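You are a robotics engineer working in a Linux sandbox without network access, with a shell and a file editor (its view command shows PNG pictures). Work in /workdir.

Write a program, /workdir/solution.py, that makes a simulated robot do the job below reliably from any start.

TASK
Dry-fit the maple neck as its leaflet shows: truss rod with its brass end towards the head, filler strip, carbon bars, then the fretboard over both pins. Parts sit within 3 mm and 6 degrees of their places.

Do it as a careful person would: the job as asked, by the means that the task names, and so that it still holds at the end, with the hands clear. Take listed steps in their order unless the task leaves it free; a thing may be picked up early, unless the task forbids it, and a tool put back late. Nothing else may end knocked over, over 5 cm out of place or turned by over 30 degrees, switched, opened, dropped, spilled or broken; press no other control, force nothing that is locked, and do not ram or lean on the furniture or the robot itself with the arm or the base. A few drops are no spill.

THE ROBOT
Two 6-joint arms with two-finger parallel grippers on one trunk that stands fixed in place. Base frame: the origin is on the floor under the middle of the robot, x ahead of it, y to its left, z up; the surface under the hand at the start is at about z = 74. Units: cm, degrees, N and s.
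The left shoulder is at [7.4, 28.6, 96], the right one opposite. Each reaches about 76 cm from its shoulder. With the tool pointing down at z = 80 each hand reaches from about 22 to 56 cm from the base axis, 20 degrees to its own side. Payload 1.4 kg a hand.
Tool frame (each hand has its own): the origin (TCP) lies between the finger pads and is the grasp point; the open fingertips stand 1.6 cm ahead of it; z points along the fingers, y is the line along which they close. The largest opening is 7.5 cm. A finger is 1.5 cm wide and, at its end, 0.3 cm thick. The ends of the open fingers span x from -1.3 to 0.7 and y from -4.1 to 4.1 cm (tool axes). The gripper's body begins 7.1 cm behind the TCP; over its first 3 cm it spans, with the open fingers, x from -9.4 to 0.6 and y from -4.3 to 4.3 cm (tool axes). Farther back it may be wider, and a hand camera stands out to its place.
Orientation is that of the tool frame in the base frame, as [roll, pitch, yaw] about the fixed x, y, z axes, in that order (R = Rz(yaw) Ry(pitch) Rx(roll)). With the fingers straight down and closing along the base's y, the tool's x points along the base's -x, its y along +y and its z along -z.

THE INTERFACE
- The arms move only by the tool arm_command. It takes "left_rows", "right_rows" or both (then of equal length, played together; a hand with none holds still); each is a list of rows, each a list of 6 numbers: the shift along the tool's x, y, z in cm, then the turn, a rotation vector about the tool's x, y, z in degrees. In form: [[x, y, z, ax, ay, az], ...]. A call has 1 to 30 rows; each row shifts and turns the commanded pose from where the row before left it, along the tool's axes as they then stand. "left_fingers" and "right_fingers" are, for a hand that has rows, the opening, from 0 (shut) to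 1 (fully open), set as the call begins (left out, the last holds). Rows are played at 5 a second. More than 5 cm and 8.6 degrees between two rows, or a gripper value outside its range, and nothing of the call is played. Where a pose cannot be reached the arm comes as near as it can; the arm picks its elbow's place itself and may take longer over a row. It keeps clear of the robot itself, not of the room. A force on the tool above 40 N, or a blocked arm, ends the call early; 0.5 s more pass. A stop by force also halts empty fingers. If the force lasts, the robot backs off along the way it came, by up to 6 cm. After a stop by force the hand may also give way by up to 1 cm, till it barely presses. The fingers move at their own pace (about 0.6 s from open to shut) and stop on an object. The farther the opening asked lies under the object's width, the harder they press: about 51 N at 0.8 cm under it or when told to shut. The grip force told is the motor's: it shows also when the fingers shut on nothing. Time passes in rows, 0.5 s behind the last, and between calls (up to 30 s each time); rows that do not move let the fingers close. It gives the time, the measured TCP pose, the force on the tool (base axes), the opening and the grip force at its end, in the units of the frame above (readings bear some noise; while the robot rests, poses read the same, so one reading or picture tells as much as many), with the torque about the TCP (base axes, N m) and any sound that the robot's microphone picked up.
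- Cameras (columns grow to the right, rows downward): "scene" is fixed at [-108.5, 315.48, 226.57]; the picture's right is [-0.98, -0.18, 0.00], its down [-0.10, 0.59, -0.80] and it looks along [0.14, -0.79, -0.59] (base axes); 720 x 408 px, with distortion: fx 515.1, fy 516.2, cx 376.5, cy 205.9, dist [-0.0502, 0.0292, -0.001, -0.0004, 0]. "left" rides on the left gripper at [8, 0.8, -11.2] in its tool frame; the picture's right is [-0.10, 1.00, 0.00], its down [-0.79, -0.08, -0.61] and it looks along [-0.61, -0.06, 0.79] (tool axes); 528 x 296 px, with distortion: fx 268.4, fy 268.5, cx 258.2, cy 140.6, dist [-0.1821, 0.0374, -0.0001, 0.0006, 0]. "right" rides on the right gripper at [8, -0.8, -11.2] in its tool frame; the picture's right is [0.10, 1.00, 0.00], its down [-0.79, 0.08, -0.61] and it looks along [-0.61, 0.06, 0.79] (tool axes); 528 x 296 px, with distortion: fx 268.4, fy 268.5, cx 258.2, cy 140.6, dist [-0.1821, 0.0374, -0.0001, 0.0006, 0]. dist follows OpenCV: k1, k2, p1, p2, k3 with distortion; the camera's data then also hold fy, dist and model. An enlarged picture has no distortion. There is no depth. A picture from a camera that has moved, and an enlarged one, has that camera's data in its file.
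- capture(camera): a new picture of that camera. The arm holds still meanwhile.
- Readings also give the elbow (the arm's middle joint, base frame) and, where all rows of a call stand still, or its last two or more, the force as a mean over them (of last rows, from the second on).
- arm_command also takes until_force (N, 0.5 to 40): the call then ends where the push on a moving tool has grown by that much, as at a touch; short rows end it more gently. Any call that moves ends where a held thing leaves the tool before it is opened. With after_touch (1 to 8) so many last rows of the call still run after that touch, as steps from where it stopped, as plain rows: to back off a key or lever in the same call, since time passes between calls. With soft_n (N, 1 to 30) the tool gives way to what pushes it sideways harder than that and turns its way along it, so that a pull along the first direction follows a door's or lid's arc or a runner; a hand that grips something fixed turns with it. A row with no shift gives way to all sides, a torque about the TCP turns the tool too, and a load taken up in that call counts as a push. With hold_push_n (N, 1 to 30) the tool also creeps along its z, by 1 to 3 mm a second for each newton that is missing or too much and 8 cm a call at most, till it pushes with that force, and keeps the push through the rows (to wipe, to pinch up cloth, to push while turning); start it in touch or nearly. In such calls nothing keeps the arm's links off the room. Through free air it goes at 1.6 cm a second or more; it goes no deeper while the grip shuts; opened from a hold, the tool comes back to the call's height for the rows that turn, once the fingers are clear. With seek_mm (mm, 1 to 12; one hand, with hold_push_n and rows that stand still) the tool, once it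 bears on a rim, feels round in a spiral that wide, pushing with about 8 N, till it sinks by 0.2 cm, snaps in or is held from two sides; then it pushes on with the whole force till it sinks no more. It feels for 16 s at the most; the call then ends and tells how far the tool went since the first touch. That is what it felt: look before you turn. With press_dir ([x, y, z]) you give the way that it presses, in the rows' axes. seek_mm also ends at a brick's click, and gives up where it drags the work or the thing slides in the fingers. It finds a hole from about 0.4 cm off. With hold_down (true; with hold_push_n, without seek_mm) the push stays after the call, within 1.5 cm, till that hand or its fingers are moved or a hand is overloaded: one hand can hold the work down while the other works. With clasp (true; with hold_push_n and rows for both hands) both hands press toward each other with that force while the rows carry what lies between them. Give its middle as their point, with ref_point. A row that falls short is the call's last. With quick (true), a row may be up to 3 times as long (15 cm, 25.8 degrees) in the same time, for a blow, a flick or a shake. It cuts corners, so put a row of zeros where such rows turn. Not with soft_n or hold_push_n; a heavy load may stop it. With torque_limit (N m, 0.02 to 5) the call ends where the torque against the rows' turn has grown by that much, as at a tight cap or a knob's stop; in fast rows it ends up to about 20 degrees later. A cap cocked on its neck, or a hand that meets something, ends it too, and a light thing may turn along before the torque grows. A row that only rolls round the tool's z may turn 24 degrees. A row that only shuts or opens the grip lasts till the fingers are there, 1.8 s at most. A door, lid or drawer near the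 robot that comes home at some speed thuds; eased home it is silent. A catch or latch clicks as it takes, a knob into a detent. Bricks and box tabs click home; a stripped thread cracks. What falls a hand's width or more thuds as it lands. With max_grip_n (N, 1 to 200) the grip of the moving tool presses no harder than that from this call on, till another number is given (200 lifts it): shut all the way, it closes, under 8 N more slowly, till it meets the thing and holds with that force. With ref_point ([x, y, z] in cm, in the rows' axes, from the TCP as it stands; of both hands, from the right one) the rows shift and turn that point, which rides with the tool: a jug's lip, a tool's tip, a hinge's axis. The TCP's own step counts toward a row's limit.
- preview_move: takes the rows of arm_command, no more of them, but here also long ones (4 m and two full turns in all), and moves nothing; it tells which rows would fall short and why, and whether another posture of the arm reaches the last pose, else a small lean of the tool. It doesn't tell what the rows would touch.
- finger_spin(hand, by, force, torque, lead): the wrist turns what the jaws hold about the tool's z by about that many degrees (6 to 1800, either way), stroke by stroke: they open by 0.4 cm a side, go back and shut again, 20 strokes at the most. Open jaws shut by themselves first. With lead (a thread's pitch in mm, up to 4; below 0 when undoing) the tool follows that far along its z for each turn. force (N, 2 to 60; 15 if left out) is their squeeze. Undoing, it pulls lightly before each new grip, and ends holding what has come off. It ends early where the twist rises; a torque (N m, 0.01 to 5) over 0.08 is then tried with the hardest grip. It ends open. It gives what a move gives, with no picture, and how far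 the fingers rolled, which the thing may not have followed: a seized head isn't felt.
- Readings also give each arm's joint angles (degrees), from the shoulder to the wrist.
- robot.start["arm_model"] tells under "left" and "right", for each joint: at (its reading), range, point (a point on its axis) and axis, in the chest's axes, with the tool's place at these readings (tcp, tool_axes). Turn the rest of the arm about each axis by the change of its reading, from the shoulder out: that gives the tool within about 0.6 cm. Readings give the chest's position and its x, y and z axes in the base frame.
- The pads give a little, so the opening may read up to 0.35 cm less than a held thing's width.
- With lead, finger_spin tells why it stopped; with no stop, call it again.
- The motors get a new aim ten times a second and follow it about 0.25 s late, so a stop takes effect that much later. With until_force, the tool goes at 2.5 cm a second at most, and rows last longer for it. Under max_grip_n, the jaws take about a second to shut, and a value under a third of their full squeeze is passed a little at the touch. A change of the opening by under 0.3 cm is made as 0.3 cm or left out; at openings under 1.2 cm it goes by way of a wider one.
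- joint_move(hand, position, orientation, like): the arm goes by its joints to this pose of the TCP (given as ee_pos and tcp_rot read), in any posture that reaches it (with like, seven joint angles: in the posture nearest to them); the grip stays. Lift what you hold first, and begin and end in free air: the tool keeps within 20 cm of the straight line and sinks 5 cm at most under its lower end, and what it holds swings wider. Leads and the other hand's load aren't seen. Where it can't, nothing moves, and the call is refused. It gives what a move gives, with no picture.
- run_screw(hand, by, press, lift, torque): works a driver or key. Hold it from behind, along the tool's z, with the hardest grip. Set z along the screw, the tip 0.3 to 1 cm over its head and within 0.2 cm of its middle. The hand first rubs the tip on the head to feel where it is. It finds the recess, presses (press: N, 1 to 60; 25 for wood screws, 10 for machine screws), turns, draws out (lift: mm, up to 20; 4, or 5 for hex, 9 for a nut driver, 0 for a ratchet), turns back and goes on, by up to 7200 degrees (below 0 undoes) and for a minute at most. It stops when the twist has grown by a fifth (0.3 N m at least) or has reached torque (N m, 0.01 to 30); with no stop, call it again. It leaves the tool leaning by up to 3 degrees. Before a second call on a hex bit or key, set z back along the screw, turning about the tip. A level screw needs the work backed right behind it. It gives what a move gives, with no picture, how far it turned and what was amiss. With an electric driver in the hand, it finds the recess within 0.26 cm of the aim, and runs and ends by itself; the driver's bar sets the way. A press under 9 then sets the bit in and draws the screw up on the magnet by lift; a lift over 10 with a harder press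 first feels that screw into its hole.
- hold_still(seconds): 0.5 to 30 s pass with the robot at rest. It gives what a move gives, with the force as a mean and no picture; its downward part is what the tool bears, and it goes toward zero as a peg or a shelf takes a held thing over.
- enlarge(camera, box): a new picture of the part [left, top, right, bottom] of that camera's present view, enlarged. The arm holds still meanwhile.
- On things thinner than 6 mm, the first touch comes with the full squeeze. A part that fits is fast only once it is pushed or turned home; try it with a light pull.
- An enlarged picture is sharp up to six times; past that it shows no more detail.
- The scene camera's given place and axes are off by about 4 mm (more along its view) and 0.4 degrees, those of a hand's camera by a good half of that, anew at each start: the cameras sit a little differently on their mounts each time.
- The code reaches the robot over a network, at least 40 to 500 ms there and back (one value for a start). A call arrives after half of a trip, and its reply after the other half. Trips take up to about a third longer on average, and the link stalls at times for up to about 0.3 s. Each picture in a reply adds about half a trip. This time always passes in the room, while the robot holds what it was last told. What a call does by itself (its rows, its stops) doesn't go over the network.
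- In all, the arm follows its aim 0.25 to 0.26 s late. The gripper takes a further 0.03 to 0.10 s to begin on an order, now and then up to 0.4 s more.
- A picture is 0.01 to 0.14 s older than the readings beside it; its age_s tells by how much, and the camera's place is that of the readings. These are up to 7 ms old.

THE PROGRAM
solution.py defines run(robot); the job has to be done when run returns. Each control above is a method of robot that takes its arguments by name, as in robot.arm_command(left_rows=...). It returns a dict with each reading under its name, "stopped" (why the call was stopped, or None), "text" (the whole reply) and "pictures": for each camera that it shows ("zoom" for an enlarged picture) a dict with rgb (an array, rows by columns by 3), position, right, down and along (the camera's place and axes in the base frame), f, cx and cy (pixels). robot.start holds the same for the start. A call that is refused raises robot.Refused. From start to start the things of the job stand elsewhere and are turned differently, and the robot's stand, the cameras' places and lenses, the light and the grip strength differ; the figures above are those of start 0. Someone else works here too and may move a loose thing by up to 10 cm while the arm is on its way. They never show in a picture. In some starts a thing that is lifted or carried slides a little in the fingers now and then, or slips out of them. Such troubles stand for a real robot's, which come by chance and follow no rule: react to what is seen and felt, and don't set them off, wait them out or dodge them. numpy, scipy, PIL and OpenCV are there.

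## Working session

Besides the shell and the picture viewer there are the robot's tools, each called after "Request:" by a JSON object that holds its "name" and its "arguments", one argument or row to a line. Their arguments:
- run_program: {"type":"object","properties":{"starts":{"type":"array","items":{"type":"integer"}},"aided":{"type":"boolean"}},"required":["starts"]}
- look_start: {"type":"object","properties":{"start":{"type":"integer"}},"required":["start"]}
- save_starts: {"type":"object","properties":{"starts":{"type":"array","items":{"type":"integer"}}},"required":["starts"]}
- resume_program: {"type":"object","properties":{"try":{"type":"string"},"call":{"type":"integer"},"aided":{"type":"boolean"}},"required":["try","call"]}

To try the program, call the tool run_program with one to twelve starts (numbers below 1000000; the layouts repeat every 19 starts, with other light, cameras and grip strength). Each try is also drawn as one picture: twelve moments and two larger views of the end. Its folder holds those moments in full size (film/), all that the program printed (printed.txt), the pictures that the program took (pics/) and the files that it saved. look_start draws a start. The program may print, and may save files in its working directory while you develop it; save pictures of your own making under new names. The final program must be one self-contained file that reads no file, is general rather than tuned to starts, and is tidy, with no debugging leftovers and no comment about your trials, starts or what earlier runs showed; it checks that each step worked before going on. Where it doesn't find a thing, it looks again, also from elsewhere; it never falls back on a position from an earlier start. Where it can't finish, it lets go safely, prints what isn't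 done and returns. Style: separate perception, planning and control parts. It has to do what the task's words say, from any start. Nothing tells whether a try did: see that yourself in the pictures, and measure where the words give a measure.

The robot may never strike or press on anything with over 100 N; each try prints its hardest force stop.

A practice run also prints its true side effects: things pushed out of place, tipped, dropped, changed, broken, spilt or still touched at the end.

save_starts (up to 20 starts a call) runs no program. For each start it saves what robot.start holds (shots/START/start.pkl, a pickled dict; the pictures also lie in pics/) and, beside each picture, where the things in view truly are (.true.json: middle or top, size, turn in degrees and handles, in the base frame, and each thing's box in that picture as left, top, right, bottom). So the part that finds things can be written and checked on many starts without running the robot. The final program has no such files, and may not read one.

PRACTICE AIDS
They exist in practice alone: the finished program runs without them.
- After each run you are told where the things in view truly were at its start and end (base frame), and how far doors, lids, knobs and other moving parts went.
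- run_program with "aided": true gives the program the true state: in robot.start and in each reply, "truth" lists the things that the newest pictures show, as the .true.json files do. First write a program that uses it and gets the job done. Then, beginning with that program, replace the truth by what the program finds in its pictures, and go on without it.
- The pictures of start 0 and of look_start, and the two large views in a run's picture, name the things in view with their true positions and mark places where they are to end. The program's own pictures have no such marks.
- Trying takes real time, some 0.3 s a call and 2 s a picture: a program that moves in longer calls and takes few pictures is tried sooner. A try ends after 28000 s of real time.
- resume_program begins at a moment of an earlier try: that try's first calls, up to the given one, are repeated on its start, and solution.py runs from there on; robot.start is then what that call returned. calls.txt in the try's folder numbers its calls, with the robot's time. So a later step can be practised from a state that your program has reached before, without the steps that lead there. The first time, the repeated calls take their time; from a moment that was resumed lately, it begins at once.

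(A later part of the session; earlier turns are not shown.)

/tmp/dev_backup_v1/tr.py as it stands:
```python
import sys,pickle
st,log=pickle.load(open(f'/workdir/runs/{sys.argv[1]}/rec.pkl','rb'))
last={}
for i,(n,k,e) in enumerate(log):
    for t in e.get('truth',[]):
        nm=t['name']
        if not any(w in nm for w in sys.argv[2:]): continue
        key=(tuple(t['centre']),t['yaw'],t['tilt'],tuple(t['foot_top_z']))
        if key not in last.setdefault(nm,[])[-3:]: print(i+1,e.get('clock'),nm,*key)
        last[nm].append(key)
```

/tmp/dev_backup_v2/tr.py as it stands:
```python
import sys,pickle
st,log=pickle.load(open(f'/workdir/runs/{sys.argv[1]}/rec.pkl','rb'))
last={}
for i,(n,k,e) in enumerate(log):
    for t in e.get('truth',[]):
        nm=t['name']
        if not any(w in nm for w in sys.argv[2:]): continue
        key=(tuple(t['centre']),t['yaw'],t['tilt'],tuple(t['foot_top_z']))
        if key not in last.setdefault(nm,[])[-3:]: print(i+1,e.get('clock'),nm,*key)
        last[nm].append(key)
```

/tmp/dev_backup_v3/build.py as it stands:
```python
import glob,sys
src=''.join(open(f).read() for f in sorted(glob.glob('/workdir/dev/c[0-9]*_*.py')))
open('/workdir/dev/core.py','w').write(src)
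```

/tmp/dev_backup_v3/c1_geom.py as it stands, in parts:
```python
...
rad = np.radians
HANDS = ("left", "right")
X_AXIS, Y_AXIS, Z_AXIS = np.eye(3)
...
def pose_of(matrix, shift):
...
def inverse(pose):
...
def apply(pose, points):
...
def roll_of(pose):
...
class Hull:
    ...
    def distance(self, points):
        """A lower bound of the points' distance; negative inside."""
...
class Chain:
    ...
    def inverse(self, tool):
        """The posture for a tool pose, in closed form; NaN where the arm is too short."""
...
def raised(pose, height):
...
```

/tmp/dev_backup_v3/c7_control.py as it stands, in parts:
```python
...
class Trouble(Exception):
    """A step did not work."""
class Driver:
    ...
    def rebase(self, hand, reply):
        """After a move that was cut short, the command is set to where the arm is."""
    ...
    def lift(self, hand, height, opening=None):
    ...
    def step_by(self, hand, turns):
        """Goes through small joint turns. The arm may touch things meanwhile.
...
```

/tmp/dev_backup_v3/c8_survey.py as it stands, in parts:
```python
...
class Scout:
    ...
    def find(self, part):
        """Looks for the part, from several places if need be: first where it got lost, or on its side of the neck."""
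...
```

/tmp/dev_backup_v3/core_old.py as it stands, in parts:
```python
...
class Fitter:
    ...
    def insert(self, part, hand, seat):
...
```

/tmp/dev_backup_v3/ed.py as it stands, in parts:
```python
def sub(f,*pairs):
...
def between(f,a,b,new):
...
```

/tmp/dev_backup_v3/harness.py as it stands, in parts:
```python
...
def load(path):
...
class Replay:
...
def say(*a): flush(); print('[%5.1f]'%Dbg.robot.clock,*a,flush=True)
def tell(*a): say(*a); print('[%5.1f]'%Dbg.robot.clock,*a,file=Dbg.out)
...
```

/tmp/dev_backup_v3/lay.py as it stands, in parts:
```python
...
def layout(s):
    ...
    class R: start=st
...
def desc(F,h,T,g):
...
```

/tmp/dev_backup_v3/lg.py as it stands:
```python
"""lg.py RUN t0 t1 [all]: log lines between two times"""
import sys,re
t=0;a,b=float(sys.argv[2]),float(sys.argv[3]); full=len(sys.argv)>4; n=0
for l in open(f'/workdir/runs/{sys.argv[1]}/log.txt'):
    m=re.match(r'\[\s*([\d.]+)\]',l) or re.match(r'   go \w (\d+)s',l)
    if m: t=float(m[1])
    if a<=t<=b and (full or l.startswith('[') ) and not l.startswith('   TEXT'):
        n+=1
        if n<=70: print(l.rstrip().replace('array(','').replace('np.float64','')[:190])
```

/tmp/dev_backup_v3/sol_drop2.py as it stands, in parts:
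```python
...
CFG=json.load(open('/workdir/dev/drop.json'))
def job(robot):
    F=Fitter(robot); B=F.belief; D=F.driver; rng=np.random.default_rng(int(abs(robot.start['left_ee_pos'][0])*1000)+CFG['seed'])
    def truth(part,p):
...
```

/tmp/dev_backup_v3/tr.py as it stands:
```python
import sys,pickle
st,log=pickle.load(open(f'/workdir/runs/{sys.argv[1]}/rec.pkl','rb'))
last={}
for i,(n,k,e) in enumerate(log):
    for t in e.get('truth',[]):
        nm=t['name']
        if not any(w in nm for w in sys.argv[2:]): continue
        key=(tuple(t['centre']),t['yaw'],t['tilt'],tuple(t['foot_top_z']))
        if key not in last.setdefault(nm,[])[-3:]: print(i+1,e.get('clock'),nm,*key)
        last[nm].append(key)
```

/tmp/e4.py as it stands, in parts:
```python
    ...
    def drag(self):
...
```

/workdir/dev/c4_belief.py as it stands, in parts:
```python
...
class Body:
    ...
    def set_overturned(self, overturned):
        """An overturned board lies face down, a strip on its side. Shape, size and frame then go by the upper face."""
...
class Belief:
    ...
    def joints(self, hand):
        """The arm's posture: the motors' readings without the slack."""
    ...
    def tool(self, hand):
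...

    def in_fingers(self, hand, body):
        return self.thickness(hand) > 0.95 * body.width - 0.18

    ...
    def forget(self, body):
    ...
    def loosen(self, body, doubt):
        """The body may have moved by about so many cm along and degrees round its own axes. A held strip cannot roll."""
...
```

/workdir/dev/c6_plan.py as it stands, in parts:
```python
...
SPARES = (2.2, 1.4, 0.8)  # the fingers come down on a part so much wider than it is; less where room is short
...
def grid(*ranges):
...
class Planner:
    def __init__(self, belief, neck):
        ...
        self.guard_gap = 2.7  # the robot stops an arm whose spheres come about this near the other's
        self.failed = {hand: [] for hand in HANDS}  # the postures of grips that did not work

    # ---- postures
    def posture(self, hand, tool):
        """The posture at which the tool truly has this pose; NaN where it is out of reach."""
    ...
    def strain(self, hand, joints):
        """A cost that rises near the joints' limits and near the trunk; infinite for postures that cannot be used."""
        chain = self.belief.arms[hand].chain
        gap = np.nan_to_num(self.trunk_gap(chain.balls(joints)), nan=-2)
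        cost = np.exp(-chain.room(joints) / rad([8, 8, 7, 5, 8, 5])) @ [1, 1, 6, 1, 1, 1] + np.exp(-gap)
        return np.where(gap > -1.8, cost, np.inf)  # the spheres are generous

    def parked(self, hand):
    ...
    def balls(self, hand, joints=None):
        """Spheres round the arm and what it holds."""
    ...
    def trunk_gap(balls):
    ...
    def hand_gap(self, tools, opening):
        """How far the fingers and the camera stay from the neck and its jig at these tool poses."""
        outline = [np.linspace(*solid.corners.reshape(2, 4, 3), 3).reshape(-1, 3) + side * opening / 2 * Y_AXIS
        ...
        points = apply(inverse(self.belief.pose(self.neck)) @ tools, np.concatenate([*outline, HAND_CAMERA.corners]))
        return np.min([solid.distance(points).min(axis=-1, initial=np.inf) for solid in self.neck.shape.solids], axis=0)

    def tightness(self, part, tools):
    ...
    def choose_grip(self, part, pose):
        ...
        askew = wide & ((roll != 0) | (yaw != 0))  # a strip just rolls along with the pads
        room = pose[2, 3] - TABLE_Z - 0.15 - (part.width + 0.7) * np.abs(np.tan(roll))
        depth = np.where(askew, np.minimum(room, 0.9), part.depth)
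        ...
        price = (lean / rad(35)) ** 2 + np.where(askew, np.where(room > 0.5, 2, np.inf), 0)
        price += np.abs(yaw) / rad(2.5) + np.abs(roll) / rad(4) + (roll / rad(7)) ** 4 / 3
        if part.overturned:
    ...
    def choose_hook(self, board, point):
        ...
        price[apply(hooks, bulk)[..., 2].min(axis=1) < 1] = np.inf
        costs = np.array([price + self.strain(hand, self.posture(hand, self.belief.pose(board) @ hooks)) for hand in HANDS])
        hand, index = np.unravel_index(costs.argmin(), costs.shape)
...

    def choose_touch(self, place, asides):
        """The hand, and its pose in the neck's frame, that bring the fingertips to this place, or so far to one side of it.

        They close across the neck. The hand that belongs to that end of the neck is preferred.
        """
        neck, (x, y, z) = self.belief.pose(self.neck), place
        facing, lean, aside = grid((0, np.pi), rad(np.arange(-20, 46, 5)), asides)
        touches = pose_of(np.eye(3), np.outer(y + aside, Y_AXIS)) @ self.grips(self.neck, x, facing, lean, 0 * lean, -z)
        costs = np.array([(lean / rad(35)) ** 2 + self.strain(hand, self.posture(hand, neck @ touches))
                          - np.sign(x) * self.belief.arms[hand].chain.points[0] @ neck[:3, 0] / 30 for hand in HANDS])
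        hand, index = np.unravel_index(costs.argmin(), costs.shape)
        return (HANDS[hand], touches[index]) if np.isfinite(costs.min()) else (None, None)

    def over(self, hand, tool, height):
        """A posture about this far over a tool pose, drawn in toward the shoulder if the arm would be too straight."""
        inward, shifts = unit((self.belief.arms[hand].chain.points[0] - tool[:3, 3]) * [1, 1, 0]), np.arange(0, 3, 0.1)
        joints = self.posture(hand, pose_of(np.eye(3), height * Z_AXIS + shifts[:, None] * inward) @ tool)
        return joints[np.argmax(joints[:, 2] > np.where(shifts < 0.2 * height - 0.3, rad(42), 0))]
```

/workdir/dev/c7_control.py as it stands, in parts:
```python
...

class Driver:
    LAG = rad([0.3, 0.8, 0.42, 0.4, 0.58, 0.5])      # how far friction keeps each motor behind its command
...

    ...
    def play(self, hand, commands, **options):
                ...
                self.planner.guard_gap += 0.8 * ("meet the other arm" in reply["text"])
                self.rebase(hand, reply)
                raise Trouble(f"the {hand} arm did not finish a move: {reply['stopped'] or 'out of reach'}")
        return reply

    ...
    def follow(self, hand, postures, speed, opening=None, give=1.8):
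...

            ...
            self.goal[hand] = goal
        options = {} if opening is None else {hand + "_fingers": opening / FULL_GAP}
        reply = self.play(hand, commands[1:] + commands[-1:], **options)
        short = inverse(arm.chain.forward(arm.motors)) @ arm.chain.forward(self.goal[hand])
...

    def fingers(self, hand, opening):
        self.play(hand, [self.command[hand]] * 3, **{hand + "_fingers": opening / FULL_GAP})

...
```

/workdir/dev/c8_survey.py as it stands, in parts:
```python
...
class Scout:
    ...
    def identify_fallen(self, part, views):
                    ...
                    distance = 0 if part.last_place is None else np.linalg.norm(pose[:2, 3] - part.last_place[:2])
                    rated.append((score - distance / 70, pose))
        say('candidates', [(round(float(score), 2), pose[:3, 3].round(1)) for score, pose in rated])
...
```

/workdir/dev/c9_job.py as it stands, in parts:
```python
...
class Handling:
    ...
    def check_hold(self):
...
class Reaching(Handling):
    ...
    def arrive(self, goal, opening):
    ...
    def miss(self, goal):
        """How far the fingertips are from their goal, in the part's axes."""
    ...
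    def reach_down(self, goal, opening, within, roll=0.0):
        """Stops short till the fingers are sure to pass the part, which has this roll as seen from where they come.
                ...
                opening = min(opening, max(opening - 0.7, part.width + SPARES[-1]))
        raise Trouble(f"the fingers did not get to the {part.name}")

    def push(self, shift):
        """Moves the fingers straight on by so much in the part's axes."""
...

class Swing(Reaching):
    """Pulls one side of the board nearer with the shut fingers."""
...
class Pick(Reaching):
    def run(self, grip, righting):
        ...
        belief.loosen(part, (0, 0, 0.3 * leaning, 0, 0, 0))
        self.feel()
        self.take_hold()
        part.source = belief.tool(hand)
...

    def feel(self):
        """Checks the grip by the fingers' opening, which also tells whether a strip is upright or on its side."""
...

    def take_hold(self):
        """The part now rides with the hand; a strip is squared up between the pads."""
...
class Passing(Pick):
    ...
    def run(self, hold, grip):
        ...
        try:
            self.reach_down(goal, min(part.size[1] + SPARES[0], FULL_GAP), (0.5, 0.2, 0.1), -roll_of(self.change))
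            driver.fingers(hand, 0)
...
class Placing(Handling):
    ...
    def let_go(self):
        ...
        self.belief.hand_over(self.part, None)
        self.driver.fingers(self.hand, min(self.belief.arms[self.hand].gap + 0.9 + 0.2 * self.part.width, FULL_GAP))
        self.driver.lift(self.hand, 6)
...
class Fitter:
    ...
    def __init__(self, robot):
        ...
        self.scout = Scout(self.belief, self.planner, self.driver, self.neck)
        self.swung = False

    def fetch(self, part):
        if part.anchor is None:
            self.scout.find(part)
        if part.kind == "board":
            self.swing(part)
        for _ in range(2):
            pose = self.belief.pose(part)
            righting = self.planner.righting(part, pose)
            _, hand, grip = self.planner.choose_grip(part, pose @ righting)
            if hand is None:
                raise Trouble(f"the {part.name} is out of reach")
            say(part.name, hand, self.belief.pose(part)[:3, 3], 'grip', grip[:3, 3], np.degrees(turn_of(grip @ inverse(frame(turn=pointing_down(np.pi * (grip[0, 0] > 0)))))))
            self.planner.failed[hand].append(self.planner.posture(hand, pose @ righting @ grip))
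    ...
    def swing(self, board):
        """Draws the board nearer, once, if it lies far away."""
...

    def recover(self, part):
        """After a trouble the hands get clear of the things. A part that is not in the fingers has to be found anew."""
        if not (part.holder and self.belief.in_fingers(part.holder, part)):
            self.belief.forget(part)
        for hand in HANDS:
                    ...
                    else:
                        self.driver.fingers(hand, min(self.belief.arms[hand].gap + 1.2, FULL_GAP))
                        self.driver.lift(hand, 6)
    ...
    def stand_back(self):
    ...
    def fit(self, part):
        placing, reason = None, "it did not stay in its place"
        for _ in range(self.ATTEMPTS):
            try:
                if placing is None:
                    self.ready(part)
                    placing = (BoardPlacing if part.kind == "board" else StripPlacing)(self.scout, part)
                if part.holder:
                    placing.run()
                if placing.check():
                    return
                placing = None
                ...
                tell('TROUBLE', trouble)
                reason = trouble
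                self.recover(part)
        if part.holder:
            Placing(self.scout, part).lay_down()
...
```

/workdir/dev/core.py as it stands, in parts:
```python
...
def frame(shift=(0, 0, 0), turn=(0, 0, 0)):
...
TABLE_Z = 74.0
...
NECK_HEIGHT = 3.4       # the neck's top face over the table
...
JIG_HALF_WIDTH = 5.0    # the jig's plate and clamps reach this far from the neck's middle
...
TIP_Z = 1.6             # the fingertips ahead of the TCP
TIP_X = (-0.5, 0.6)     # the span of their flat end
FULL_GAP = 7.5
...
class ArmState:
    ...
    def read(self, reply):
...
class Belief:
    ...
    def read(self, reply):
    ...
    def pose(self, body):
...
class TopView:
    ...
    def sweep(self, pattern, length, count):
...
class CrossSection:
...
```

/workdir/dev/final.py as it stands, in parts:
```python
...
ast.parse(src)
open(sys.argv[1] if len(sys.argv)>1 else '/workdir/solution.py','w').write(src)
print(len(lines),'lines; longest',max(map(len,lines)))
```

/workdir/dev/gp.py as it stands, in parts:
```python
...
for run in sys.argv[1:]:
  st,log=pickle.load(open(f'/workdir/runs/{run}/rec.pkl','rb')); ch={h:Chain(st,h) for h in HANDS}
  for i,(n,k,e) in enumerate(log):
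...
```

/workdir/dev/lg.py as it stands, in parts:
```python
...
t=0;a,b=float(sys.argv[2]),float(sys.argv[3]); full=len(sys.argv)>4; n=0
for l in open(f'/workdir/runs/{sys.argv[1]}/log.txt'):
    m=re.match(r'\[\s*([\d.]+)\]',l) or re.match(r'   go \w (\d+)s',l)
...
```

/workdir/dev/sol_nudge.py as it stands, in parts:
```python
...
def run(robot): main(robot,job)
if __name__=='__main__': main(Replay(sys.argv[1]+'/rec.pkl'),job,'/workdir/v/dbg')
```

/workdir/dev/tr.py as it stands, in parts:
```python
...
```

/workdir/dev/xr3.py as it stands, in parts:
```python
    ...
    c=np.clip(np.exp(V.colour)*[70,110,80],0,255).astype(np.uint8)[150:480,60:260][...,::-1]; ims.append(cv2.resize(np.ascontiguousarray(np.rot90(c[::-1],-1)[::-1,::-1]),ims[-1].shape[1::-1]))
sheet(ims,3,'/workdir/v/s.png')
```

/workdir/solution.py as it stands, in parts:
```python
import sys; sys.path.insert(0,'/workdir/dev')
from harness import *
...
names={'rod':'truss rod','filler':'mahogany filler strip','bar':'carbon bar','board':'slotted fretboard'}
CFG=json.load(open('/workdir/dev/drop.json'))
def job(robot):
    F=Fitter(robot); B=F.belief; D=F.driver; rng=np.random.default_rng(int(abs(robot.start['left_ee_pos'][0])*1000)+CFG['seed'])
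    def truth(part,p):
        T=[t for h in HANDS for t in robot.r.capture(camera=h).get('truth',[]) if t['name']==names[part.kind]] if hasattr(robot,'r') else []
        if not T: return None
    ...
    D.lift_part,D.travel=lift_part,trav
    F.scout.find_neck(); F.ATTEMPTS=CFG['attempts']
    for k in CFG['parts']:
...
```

```bash
cd /workdir; cat > dev/rq.py <<'E'
"""replay of a forced-drop run with the run's own solution.py job: from rq import *; replay(run, sayhook, until)"""
import sys,re; sys.path.insert(0,'/workdir/dev')
from harness import *
import json
def replay(run,sayhook,until,cfg):
    r=Replay('/workdir/runs/'+run+'/rec.pkl'); r.r=type('T',(),{})()
    src=open('/workdir/runs/'+run+'/solution.py').read().replace("json.load(open('/workdir/dev/drop.json'))",repr(cfg)).replace("if hasattr(robot,'r') else []","if 0 else []").replace("F=Fitter(robot);","F=Fitter(robot); G['F']=F;")
    G={}; ns={'G':G}; exec(src,ns); core.caller=caller
    def s(*a):
        sayhook(G['F'],r,a)
        if r.clock>until: raise SystemExit('until')
    core.say=core.tell=ns['tell']=s
    try: ns['job'](r)
    except (SystemExit,Trouble) as e: print(run,'end',e)
    return G['F'],r
E
cat > /tmp/q1.py <<'E'
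import sys; sys.path.insert(0,'/workdir/dev')
from rq import *
V=[]
o=Scout.identify_fallen
def idf(s,part,views):
    V.append((views,s.belief.pose(s.neck),part.last_place)); pickle.dump(V[-1],open('/tmp/v18.pkl','wb')); return o(s,part,views)
Scout.identify_fallen=idf
F,r=replay('055_start18',lambda F,r,a:None,514,{"seed":6,"attempts":7,"parts":[0,1,2,4],"lift":0.2,"stop":1})
print(r.clock,len(V))
views,N,lp=V[-1]; print(lp)
im=np.hstack([np.clip(np.exp(v.colour)*70*(v.detail>0)[...,None],0,255)[130:420,90:290,::-1] for v in views]).astype(np.uint8)
cv2.imwrite('/workdir/v/s.png',cv2.resize(im,None,fx=2.5,fy=2.5))
E
time python3 /tmp/q1.py
```

```text
055_start18 end until
514.7 4
[56.55 -8.15 77.33]
real	0m25.529s
user	0m34.473s
sys	0m0.710s
```

View /workdir/v/s.png

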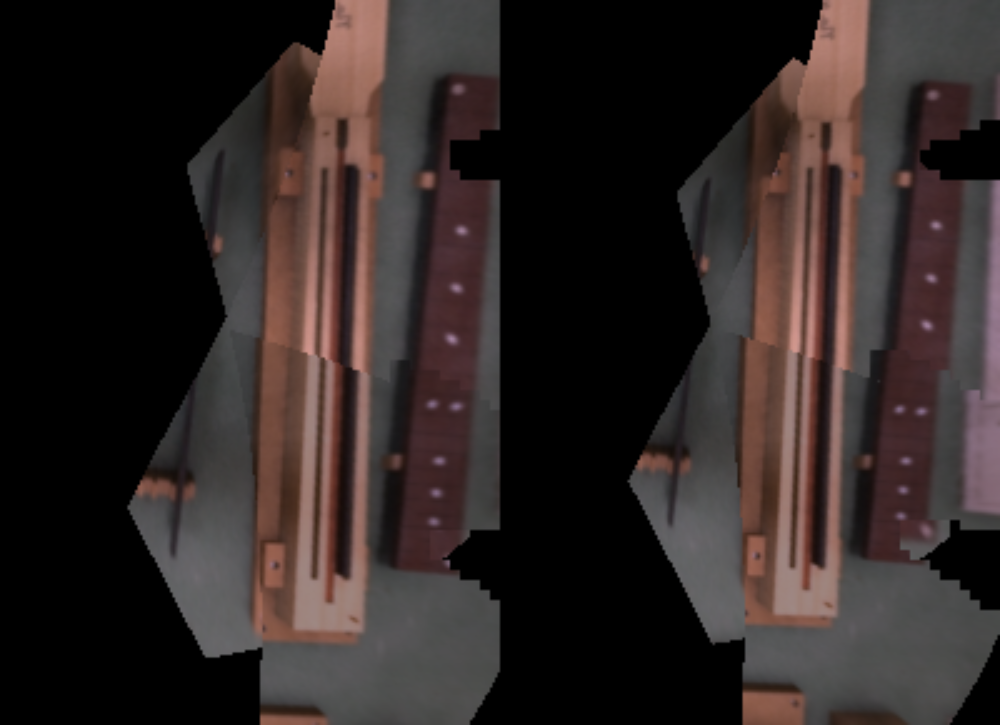

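```bash
cd /workdir; python3 dev/lg.py 055_start6 391 595 | grep -v "votes\|attitudes" | cut -c1-140; python3 dev/tr.py 055_start6 bar 2>/dev/null | awk 'NR>1' | tail -22 | cut -c1-150
```

```text
[405.9] candidates [(0.82, [44.2,  1.6, 76.1])), (0.74, [39.9, -2.2, 76.1])), (0.05, [56.5, 15.3, 76.1]))]
[421.2]    section 0 [39.29  6.6  75.58] [49.8  -2.65 75.62] 10.7
[427.4] examined [3, 3] False [44.76  1.83 76.12] -5
[427.4] first carbon bar left [44.76  1.83 76.12] grip [-0.65 -0.    1.32] [  0. -25.   0.]
[433.6] see [3, 2, 3]
[436.7] TROUBLE the first carbon bar is no longer where it was
[455.2] candidates [(0.85, [44.8,  1.8, 76.1])), (0.76, [40. , -2.2, 76.1]))]
[470.4]    section -90 [39.57  6.43 75.58] [50.08 -2.82 75.58] 10.4
[476.7] examined [3, 3] True [44.78  1.86 75.85] -2
[476.7] first carbon bar right [44.78  1.86 75.85] grip [-7.95 -0.    1.22] [0. 0. 0.]
[495.3] see [3, 2, 1]
[495.3] TROUBLE the first carbon bar is no longer where it was
[513.8] candidates [(0.78, [44.4,  1.5, 76.1])), (0.64, [39.5, -2.1, 76.1])), (0.08, [51.4, 16.6, 78.4]))]
[529.3]    section -90 [39.42  6.51 75.58] [49.96 -2.71 75.58] 9.8
[535.8] examined [3, 3] True [44.75  1.81 75.84] -2
[535.8] first carbon bar right [44.75  1.81 75.84] grip [7.69 0.   1.28] [ -0. -10.   0.]
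[541.9] see [3, 2, 3]
[545.2] grasp miss [0.2  0.15 1.65]
[547.2] grasp miss [0.07 0.08 0.09]
[548.9] thickness 0.96
[551.7] see [3, 2, 3]
[551.7] first carbon bar in hand 0.82 [-0.32 -0.02 -0.09] [-0.09  1.4   0.21]
[551.7] PASS first carbon bar right True
[551.7] pass options 100 1317 [ 1.67  1.65  2.37  2.35  0.61  0.6   0.34  0.33 -0.05 -0.06 -0.92 -0.94 -1.04 -1.05 -1.14 -1.16  2.45  2.43  
[579.3] TROUBLE the first carbon bar does not show in the fingers
[579.3] PASS first carbon bar right True
[579.3] pass options 100 1316 [ 1.68  1.64  2.38  2.33  0.63  0.58  0.36  0.31 -0.03 -0.08 -0.91 -0.96 -1.03 -1.07 -1.13 -1.18  2.46  2.41  
[590.9] TROUBLE the first carbon bar does not show in the fingers
479 678.4 carbon bar (37.4, 0.5, 87.6) -14.0 48 (87.1, 88.1)
482 686.8 carbon bar (43.6, -13.1, 87.6) -88.0 18 (87.0, 88.1)
483 693.2 carbon bar (43.6, -13.1, 87.6) -89.0 18 (87.0, 88.1)
486 697.1 carbon bar (43.5, -13.2, 87.6) -89.0 18 (87.0, 88.1)
490 702.5 carbon bar (43.5, -13.2, 87.6) -89.0 19 (87.0, 88.1)
494 706.6 carbon bar (43.5, -13.2, 87.5) -88.0 19 (87.0, 88.1)
495 708.2 carbon bar (43.5, -13.2, 87.5) -89.0 19 (87.0, 88.0)
496 711.4 carbon bar (43.4, -13.2, 87.5) -89.0 19 (86.9, 88.0)
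498 715.2 carbon bar (45.7, 18.3, 82.5) -45.0 1 (81.7, 83.2)
503 724.7 carbon bar (45.6, 18.2, 78.5) -45.0 1 (77.6, 79.4)
504 None carbon bar (45.6, 18.1, 78.5) -45.0 1 (77.6, 79.4)
505 None carbon bar (45.6, 18.1, 78.5) -45.0 1 (77.5, 79.4)
506 727.4 carbon bar (45.9, 18.3, 78.7) -45.0 1 (78.0, 79.4)
509 733.0 carbon bar (45.7, 18.1, 78.2) -45.0 1 (77.4, 79.0)
512 735.2 carbon bar (45.7, 17.9, 80.9) -45.0 1 (80.1, 81.6)
515 737.7 carbon bar (45.6, 18.2, 78.6) -45.0 1 (77.8, 79.4)
518 739.3 carbon bar (45.9, 18.3, 78.6) -45.0 1 (77.8, 79.4)
521 745.1 carbon bar (45.8, 18.4, 78.0) -45.0 2 (77.0, 79.1)
524 747.0 carbon bar (46.3, 17.8, 77.7) -45.0 2 (76.7, 78.7)
527 748.8 carbon bar (46.3, 17.9, 77.5) -45.0 1 (76.9, 78.2)
531 751.9 carbon bar (46.3, 17.9, 76.9) -45.0 0 (76.4, 77.4)
551 None carbon bar (39.6, -1.5, 75.7) -40.0 0 (75.2, 76.1)
```

```bash
cd /workdir; python3 dev/lg.py 055_start6 552 592 all | cut -c1-160 | grep -v "pass options"; python3 dev/tr.py 055_start6 bar 2>/dev/null | awk '$2>545 && $2<600' | cut -c1-100; grep "DROP\|TEXT" runs/055_start6/log.txt | cut -c1-200 | tail -5
```

```text
   go r 552s #404 [50.6 -2.4 82.5] dq [-0.1 -3.4 -7.2 10.7 -0.2 -0.1] eq [-0.2  1.3 -1.2  0.5  0.3 -0. ] e [ 0.18 -0.17 -0.55] F [4.6, 3.3, -1.3] gap 0.82
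   pic 234 r z2.1 neck 102/1.00 bar 52/1.00 |neck [-0.04  0.17  0.17] [ 0.35 -0.08  0.24] |bar [-0.    0.01 -0.02] [ 0.01  0.2  -0.42]
   pic 235 l z1.0 neck 148/0.99 bar 59/0.80/0.80 |bar [-0.12  0.   -0.06] [-0.01 -2.02  0.07]
   pic 236 r z1.0 neck 318/0.97 bar 25/0.97
   pic 237 l z2.9 bar 78/0.68/0.41 bar 69/0.79/0.65 |bar [ 0.55  0.01 -0.02] [-0.07 -0.02 -0.03]
   go l 560s #409 [ 27.1  34.1 102.6] dq [-27.8 -31.4 -14.2  24.2  30.4 104.7] eq [ 0.5 -0.4  0.4 -0.5  0.4  0.6] e [ 0.07 -0.1  -0.02] F [-0.4, -0.7, -2.3] gap
   go r 564s #410 [47.8  2.3 94.9] dq [  4.5 -43.5  74.4 -92.4  -3.5   8.7] eq [-0.   0.2  0.3  0.2 -0.3 -0.2] e [-0.16 -0.05 -0.47] F [3.0, 2.7, -1.1] gap 0.81
   go l 568s #411 [ 35.9  13.1 102.9] dq [ 37.8  12.2  -4.7 -25.1 -11.4 -37.6] eq [ 0.3  0.4  0.2 -0.1  0.1  0.2] e [-0.08 -0.17 -0.33] F [-2.4, 1.8, -1.5] gap 
   pic 238 l z1.0 neck 31/0.83 bar 37/0.72 |bar [-0.43  0.24 -0.08] [0.43 0.76 0.34]
   pic 239 l z4.4 neck 131/0.91 bar 99/0.81
   go l 571s #414 [ 40.   18.1 101.7] dq [-28.4  20.3 -15.2  15.9 -43.9  -5. ] eq [ 0.3  0.   0.3 -0.9  0.4  0.5] e [ 0.14 -0.1  -0.19] F [-3.2, -2.3, -1.3] gap
   pic 240 l z1.0 neck 118/0.94 bar 27/0.48
   pic 241 l z4.4 bar 66/0.63 |bar [-0.14  0.25  0.18] [ 0.47  0.42 -0.53]
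   go l 574s #417 [37.4 15.5 96.5] dq [  4.5  -4.5  16.9 -15.6   2.3   5.1] eq [ 0.3 -0.2  0.4 -0.7  0.3  0.7] e [-0.01 -0.15 -0.1 ] F [-0.4, 0.9, 1.0] gap 2.71
   pic 242 l z1.7 neck 183/0.95 bar 63/0.57
   go l 579s #420 [ 40.3  18.4 103.1] dq [ -5.1   5.5 -22.9  21.8  -1.9  -6.5] eq [ 0.1  0.1  0.3 -0.7  0.1  0. ] e [ 0.17 -0.02 -0.2 ] F [-4.4, -1.7, -1.9] gap
[579.3] TROUBLE the first carbon bar does not show in the fingers
[579.3] PASS first carbon bar right True
   go l 585s #421 [ 26.9  39.8 102.8] dq [-26.9 -30.8  22.7   3.   46.7  27. ] eq [ 0.2 -0.7  0.2 -0.3 -0.2  0.3] e [ 0.02 -0.13  0.18] F [2.3, -0.9, 1.6] gap 7
   go r 587s #422 [49.  16.7 94.5] dq [  6.7  24.5 -19.7 -24.4  -6.9  -0.8] eq [-0.1 -0.1  0.6  0.5 -0.5 -0.2] e [-0.12 -0.17 -0.53] F [-3.0, -2.9, 2.2] gap 0.3
   go l 591s #423 [ 33.4  22.  101.9] dq [ 56.3  -4.8  14.6 -27.5  20.7 -23.3] eq [-0.  -0.3 -0.   0.2  0.1 -0.2] e [-0.07  0.1   0.12] F [0.5, 1.9, 0.0] gap 7.
[590.9] TROUBLE the first carbon bar does not show in the fingers
402 548.9 carbon bar (39.6, -1.5, 75.7) -40.0 0 (75.2, 76.1)
402 548.9 carbon bar (44.3, 2.6, 75.6) -40.0 54 (75.2, 76.1)
404 551.7 carbon bar (44.6, 2.6, 80.9) -41.0 48 (80.4, 81.4)
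409 560.2 carbon bar (44.6, 2.6, 81.0) -41.0 48 (80.4, 81.6)
410 563.6 carbon bar (43.0, 8.3, 93.5) -42.0 15 (92.8, 94.2)
417 574.3 carbon bar (42.9, 8.3, 93.5) -42.0 15 (92.8, 94.2)
420 579.3 carbon bar (42.9, 8.3, 93.5) -42.0 15 (92.8, 94.3)
421 584.7 carbon bar (43.1, 8.5, 93.3) -41.0 70 (92.9, 93.7)
422 586.9 carbon bar (43.3, 21.9, 92.9) -27.0 88 (92.4, 93.5)
423 590.9 carbon bar (43.3, 22.0, 92.9) -27.0 88 (92.4, 93.5)
[ 49.8] DROP rod carry 0.2 from z 7.2 -> x 6.7 out -12.8 yaw 0 tilt 32 z [0.8 3.6]
[184.8] DROP filler carry 0.7 from z 8.2 -> x 3.3 out -6.0 yaw 3 tilt 0 z [0.  0.6]
[390.9] DROP bar lift from z 7.7 -> x 8.7 out -10.7 yaw 6 tilt 58 z [1.2 2.1]
[797.4] DROP board carry 0.6 from z 7.6 -> x -0.9 out 9.3 yaw 5 tilt 0 z [1.2 1.8]
```

```bash
cd /workdir/dev; cat > /tmp/e2.py <<'E'
from ed import *
# trunk margin
sub('c6_plan.py','''        self.failed = {hand: [] for hand in HANDS}  # the postures of grips that did not work
''','''        self.trunk_guard = -1.8  # or so near the trunk; the spheres are generous
        self.failed = {hand: [] for hand in HANDS}  # the postures of grips that did not work
''')
sub('c6_plan.py','''        gap = np.nan_to_num(self.trunk_gap(chain.balls(joints)), nan=-2)
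''','''        gap = np.nan_to_num(self.trunk_gap(chain.balls(joints)), nan=self.trunk_guard)
''')
sub('c6_plan.py','''        return np.where(gap > -1.8, cost, np.inf)  # the spheres are generous
''','''        return np.where(gap > self.trunk_guard, cost, np.inf)
''')
sub('c7_control.py','''                self.rebase(hand, reply)
                raise Trouble(f"the {hand} arm did not finish''','''                self.planner.trunk_guard += 0.7 * ("meet the robot's body" in reply["text"])
                self.rebase(hand, reply)
                raise Trouble(f"the {hand} arm did not finish''')
sub('c7_control.py','''{hand + "_fingers": opening / FULL_GAP}
        reply''','''{hand + "_fingers": min(opening / FULL_GAP, 1)}
        reply''')
sub('c7_control.py','''**{hand + "_fingers": opening / FULL_GAP})''','''**{hand + "_fingers": min(opening / FULL_GAP, 1)})''')
sub('c7_control.py','''class Driver:''','''class Cramped(Trouble):
    """The fingers had no room beside a part."""


class Driver:''')
sub('c9_job.py','min(part.size[1] + SPARES[0], FULL_GAP)','part.size[1] + SPARES[0]')
sub('c9_job.py','min(self.belief.arms[self.hand].gap + 0.9 + 0.2 * self.part.width, FULL_GAP)','self.belief.arms[self.hand].gap + 0.9 + 0.2 * self.part.width')
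sub('c9_job.py','min(self.belief.arms[hand].gap + 1.2, FULL_GAP)','self.belief.arms[hand].gap + 1.2')
# bars are alike
sub('c8_survey.py','''                    rated.append((score - distance / 70, pose))''','''                    rated.append((score - distance / (15 if part.kind == "bar" else 70), pose))  # both bars look alike''')
# rolled in the fingers
sub('c4_belief.py','''    def in_fingers(self, hand, body):''','''    def feel(self, hand, body):
        """The fingers' opening tells whether a strip in them is upright or on its side."""
        if body.kind in ("rod", "bar") and abs(self.thickness(hand) - body.height) < 0.06:
            body.set_overturned(not body.overturned)
            self.loosen(body, (0, 0, 0.15, 0, 0, 0))

    def in_fingers(self, hand, body):''')
between('c9_job.py','''    def feel(self):''','''    def take_hold''','''    def check_grip(self):
        part, thickness = self.part, self.belief.thickness(self.hand)
        say('thickness %.2f' % thickness)
        self.belief.feel(self.hand, part)
        if thickness > 0.3 and abs(thickness - part.width) > (0.87 if part.kind == "board" else 0.1):
            raise Cramped(f"the {part.name} is caught by its corners, or another part with it")
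        self.check_hold()

''')
sub('c9_job.py','        self.feel()\n','        self.check_grip()\n')
sub('c9_job.py','''        raise Trouble(f"the fingers did not get to the {part.name}")''','''        raise Cramped(f"the fingers did not get to the {part.name}")''')
sub('c9_job.py','''        if not (part.holder and self.belief.in_fingers(part.holder, part)):
''','''        if part.holder:
            self.belief.feel(part.holder, part)
        if not (part.holder and self.belief.in_fingers(part.holder, part)):
''')
sub('c9_job.py','''                if placing is None:
''','''                if placing is None or part.overturned:
''')
# dragging
between('c9_job.py','''    def push(self, shift):''','''class Swing''','''    def sweep(self, shifts):
        """Moves the fingers through these shifts from where they are, in the base's axes."""
        path = self.planner.posture(self.hand, pose_of(np.eye(3), shifts) @ self.belief.tool(self.hand))
        self.driver.step_by(self.hand, path - self.belief.joints(self.hand))

    def push(self, shift):
        """Moves the fingers straight on by so much in the part's axes."""
        self.sweep(np.outer([0.5, 1], self.belief.pose(self.part)[:3, :3] @ shift))


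class Drag(Reaching):
    """Presses the shut fingertips on a strip and drags it aside, away from what it lies against."""

    def run(self, touch, aside):
        self.arrive(touch, 0)
        self.reach_down(touch, 0, (1, 0.12, 0.2))
        self.sweep(np.outer([0, 1, 2], aside) - 0.9 * Z_AXIS)
        say('dragged', self.miss(touch))
        self.driver.lift(self.hand, 6)


''')
sub('c9_job.py','''        self.swung = False

    def fetch(self, part):
        if part.anchor is None:
            self.scout.find(part)
        if part.kind == "board":
            self.swing(part)
''','''        self.swung = False
        self.cramped = False  # the last try found no room beside a part that had fallen
        self.drag_sides = itertools.cycle((-1, 1))

    def fetch(self, part):
        if part.anchor is None:
            self.scout.find(part)
        if part.kind == "board":
            self.swing(part)
        elif self.cramped:
            self.drag(part)
''')
sub('c9_job.py','''                raise Trouble(f"the {part.name} is out of reach")
            say(''','''                raise Cramped(f"the {part.name} is out of reach")
            say(''')
sub('c9_job.py','''    def recover(self, part):''','''    def drag(self, strip):
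        """Drags a strip away from the jig. On the rest it has met another strip, so the two sides take turns."""
        neck = self.belief.pose(self.neck)
        y = (inverse(neck) @ self.belief.pose(strip))[1, 3]
        aside = np.sign(y) * (1 if abs(y) < JIG_HALF_WIDTH + 2 else next(self.drag_sides)) * neck[:3, 1]
        hand, touch = self.planner.choose_drag(strip, aside)
        self.cramped = False
        if hand:
            tell('DRAG', hand, round(y, 2), touch[:3, 3], np.degrees(roll_of(touch)).round())
            Drag(self.scout, strip, hand).run(touch, aside)
            self.belief.forget(strip)
            self.stand_back()
            self.scout.find(strip)

    def recover(self, part):''')
sub('c9_job.py','''                reason = trouble
                self.recover(part)
''','''                reason, self.cramped = trouble, isinstance(trouble, Cramped) and part.disturbed and placing is None
                self.recover(part)
''')
sub('c9_job.py','''        placing, reason = None, "it did not stay in its place"
''','''        placing, reason, self.cramped = None, "it did not stay in its place", False
''')
# table clearance
sub('c6_plan.py','''        """How far the fingers and the camera stay from the neck and its jig at these tool poses."""''','''        """How far the fingers and the camera stay from the neck and its jig at these tool poses. They may graze the table."""''')
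sub('c6_plan.py','''        return np.min([solid.distance(points).min(axis=-1, initial=np.inf) for solid in self.neck.shape.solids], axis=0)
''','''        gaps = [points[..., 2] + NECK_HEIGHT + 0.25, *(solid.distance(points) for solid in self.neck.shape.solids)]
        return np.min(gaps, axis=(0, -1), initial=np.inf)
''')
between('c6_plan.py','''        room = pose[2, 3] - TABLE_Z - 0.15''','''        price += np.abs(yaw)''','''        depth = np.where(askew, 0.9, part.depth)
        grips = self.grips(part, part.balance + shift, facing + yaw, lean, roll, depth)
        tips = apply(pose @ grips, [(x, side * (part.width / 2 + 0.7), TIP_Z) for x in TIP_X for side in (-1, 1)])
        too_deep = wide * np.maximum(TABLE_Z + 0.15 - 0.3 * abs(roll_of(pose)) - tips[..., 2].min(axis=1), 0)
        grips[:, 2, 3] += too_deep
        lack = np.maximum(part.depth - depth + too_deep, 0)
        price = (lean / rad(35)) ** 2 + 2 * askew + np.where(lack < 0.25, 8 * lack, np.inf)
''')
between('c6_plan.py','''    def choose_touch(self, place, asides):''','''    def over(self, hand, tool, height):''','''    def choose_touch(self, place, asides):
        """The hand, and its pose in the neck's frame, that bring the fingertips to this place, or so far to one side of it.

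        They close across the neck. The hand that belongs to that end of the neck is preferred.
        """
        neck, (x, y, z) = self.belief.pose(self.neck), place
        facing, lean, aside = grid((0, np.pi), rad(np.arange(-20, 46, 5)), asides)
        touches = pose_of(np.eye(3), np.outer(y + aside, Y_AXIS)) @ self.grips(self.neck, x, facing, lean, 0 * lean, -z)
        fitness = np.array([[np.sign(x) * self.belief.arms[hand].chain.points[0] @ neck[:3, 0] / 30] for hand in HANDS])
        return self.cheapest(self.neck, touches, (lean / rad(35)) ** 2 - fitness)

    def choose_drag(self, strip, aside):
        """The hand, and the pose in the strip's frame, at which the shut fingertips are just over it, a little to this side."""
        pose = self.belief.pose(strip)
        facing, lean, roll, shift = grid((0, np.pi), rad(np.arange(-20, 31, 10)), rad(np.arange(-24, 25, 6)), (-6, -3, 0, 3, 6))
        touches = self.grips(strip, strip.balance + shift, facing, lean, roll, -0.3)
        touches[:, 1, 3] += 0.1 * aside @ pose[:3, 1]
        gap = self.hand_gap(raised(pose, -0.3) @ touches, 0)
        price = (lean / rad(25)) ** 2 + (roll / rad(15)) ** 2 + np.abs(shift) / 6 + 3 * np.exp(-gap / 0.12)
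        return self.cheapest(strip, touches, price)

    def cheapest(self, body, tools, price):
        """The hand, and the one of these tool poses in the body's frame, with the least price and strain."""
        costs = price + np.array([self.strain(hand, self.posture(hand, self.belief.pose(body) @ tools)) for hand in HANDS])
        hand, index = np.unravel_index(costs.argmin(), costs.shape)
        return (HANDS[hand], tools[index]) if np.isfinite(costs.min()) else (None, None)

''')
between('c6_plan.py','''        costs = np.array([price + self.strain(hand, self.posture(hand, self.belief.pose(board) @ hooks))''','''    def choose_touch''','''        return self.cheapest(board, hooks, price)

''')
E
PYTHONPATH=. python3 /tmp/e2.py; cd ..; python3 dev/build.py; cat dev/lay.py | head -30; grep -n "def raised" -A4 dev/c1_geom.py; grep -n "def roll_of" -A4 dev/c1_geom.py; grep -n "def distance" -A8 dev/c1_geom.py
```

```text
import sys; sys.path.insert(0,'/workdir/dev')
from harness import *
import json,glob
def layout(s):
    st=pickle.load(open(f'/workdir/shots/{s}/start.pkl','rb')); L=[]
    for f in glob.glob(f'/workdir/shots/{s}/pics/*.true.json'):
        d=json.load(open(f)); L+=d if isinstance(d,list) else d.get('things',d)
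    get=lambda n:[t for t in L if t['name']==n]
    class R: start=st
    F=Fitter(R)
    if get('bushing block'): b=get('bushing block')[0]; N=frame((*b['centre'][:2],77.4),rad(b['yaw'])*Z_AXIS)@frame((43.5,17.5,0))
    else: b=get('slotted fretboard')[0]; N=frame((*b['centre'][:2],77.4),rad(round(b['yaw']/45)*45)*Z_AXIS)@frame((-3,-11,0)); print('(guessed)')
    F.belief.put(F.neck,N,np.ones(6))
    t=get('slotted fretboard')[0]; F.belief.put(F.parts[-1],frame((*t['centre'][:2],75.8),rad(t['yaw'])*Z_AXIS),np.ones(6))
    return F,get
def desc(F,h,T,g):
    if h is None: return 'none'
    q=F.planner.posture(h,T@g); R=g[:3,:3]
    return '%s x%.1f roll %.1f lean %.0f yaw %.0f q %s'%(h[0],apply(g,TIP_Z*Z_AXIS)[0],np.degrees(np.arcsin(R[2,1])),-np.degrees(np.arcsin(R[2,0])),np.degrees(np.arctan(R[0,1]/R[1,1])),np.degrees(q).round().astype(int))
199:def raised(pose, height):
200-    return frame(height * Z_AXIS) @ pose
74:def roll_of(pose):
75-    return np.arctan2(pose[2, 1], pose[2, 2])
76-
77-
78-class Hull:
95:    def distance(self, points):
96-        """A lower bound of the points' distance; negative inside."""
97-        return (points @ self.planes[:, :3].T + self.planes[:, 3]).max(axis=-1)
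98-
99-
100-def box(xs, ys, zs):
101-    return Hull([(x, y, z) for x in xs for y in ys for z in zs])
102-
103-
```

```bash
cd /workdir; cat > /tmp/t1.py <<'E'
import sys; sys.path.insert(0,'/workdir/dev')
from lay import *
core.say=lambda *a:None
for s in (0,1,2,4,5,6,8,10,11,13):
    F,get=layout(s); B=F.belief; P=F.planner; b=F.parts[-1]; N=B.pose(F.neck); o=P.outward()
    T=B.pose(b); c,h,g=P.choose_grip(b,T); line='%d rest %.1f %s'%(s,c,desc(F,h,T,g).split(' q')[0])
    for out,tilt,z in ((6.8,28,1.5),(7.6,14,0.93)):
        T=N@frame((0,o*out,z-3.4),-o*rad(tilt)*X_AXIS)@frame((0,0,.3)); R=P.righting(b,T); c,h,g=P.choose_grip(b,T@R)
        line+=' | %.1f %s'%(c,desc(F,h,T@R,g).split(' q')[0])+('' if h is None else ' sp %.1f'%P.tightness(b,T@R@g[None])[1][0])
    r=F.parts[0]; r.set_overturned(True); B.put(r,N@frame((0,-o*5.5,0.62-3.4)),np.ones(6)); h,g=P.choose_drag(r,-o*N[:3,1])
    print(line,'| drag',desc(F,h,B.pose(r),g).split(' q')[0])
E
python3 /tmp/t1.py
```

```text
0 rest 1.8 l x-1.0 roll 0.0 lean 40 yaw 0 | 13.5 l x-2.6 roll -10.0 lean -25 yaw 0 sp 1.4 | 6.7 l x-3.0 roll 0.0 lean -25 yaw 0 sp 2.2 | drag l x0.0 roll 0.0 lean -0 yaw 0
1 rest 0.2 r x-1.0 roll 0.0 lean -0 yaw 0 | 4.7 r x-1.0 roll 0.0 lean 10 yaw 0 sp 1.4 | 2.6 r x-1.0 roll 0.0 lean -0 yaw 0 sp 2.2 | drag r x-0.0 roll 0.0 lean -0 yaw 0
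2 rest 4.4 r x-1.2 roll 5.0 lean -20 yaw 0 | 30.2 r x4.7 roll 10.0 lean -25 yaw 9 sp 1.4 | 13.6 r x-1.2 roll 5.0 lean -25 yaw 9 sp 2.2 | drag r x-0.0 roll 0.0 lean -0 yaw 0
(guessed)
4 rest 0.6 l x-0.9 roll 0.0 lean -0 yaw 0 | 5.0 l x-0.9 roll 0.0 lean 5 yaw 0 sp 1.4 | 3.0 l x-0.9 roll 0.0 lean -0 yaw 0 sp 2.2 | drag l x0.0 roll 0.0 lean -0 yaw 0
5 rest 15.6 r x-1.6 roll -10.0 lean 39 yaw 9 | inf none | inf none | drag r x-0.0 roll 0.0 lean -0 yaw 0
6 rest 0.7 l x-0.9 roll 0.0 lean 5 yaw 0 | 5.2 l x-0.9 roll 0.0 lean 15 yaw 0 sp 1.4 | 3.2 l x-0.9 roll 0.0 lean 10 yaw 0 sp 2.2 | drag l x0.0 roll 0.0 lean -0 yaw 0
(guessed)
8 rest inf none | inf none | inf none | drag r x-0.0 roll 0.0 lean -0 yaw 0
10 rest 0.6 r x-0.9 roll 0.0 lean -15 yaw 0 | 9.1 r x-1.3 roll 7.5 lean -25 yaw 0 sp 1.4 | 3.3 r x-0.9 roll 0.0 lean -20 yaw 0 sp 2.2 | drag r x-0.0 roll 0.0 lean -0 yaw 0
11 rest 8.2 r x-1.5 roll -7.5 lean 40 yaw 3 | inf none | 23.1 l x-6.5 roll 5.0 lean 40 yaw -9 sp 2.2 | drag l x0.0 roll 6.0 lean -0 yaw 0
13 rest 7.8 r x-1.5 roll -7.5 lean 40 yaw 3 | inf none | 17.1 r x4.8 roll 5.0 lean -25 yaw 9 sp 2.2 | drag r x-0.0 roll 0.0 lean -0 yaw 0
```

```bash
cd /workdir; python3 - <<'E'
import pickle,json
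keys={}
for run,seed in (('055_start13',6),('055_start14',6),('054_start2',5),('054_start12',5)):
    st,_=pickle.load(open(f'runs/{run}/rec.pkl','rb')); keys[str(int(abs(st['left_ee_pos'][0])*1000))]=seed
json.dump({"seed":6,"seeds":keys,"attempts":9,"parts":[0],"lift":0.2,"stop":1},open('dev/drop.json','w'))
s=open('dev/sol_drop2.py').read()
s=s.replace("rng=np.random.default_rng(int(abs(robot.start['left_ee_pos'][0])*1000)+CFG['seed'])","key=int(abs(robot.start['left_ee_pos'][0])*1000); rng=np.random.default_rng(key+CFG.get('seeds',{}).get(str(key),CFG['seed']))")
open('dev/sol_drop2.py','w').write(s)
E
cp dev/sol_drop2.py solution.py; cat dev/drop.json
```

```text
{"seed": 6, "seeds": {"31570": 6, "32130": 6, "27440": 5, "27470": 5}, "attempts": 9, "parts": [0], "lift": 0.2, "stop": 1}
```

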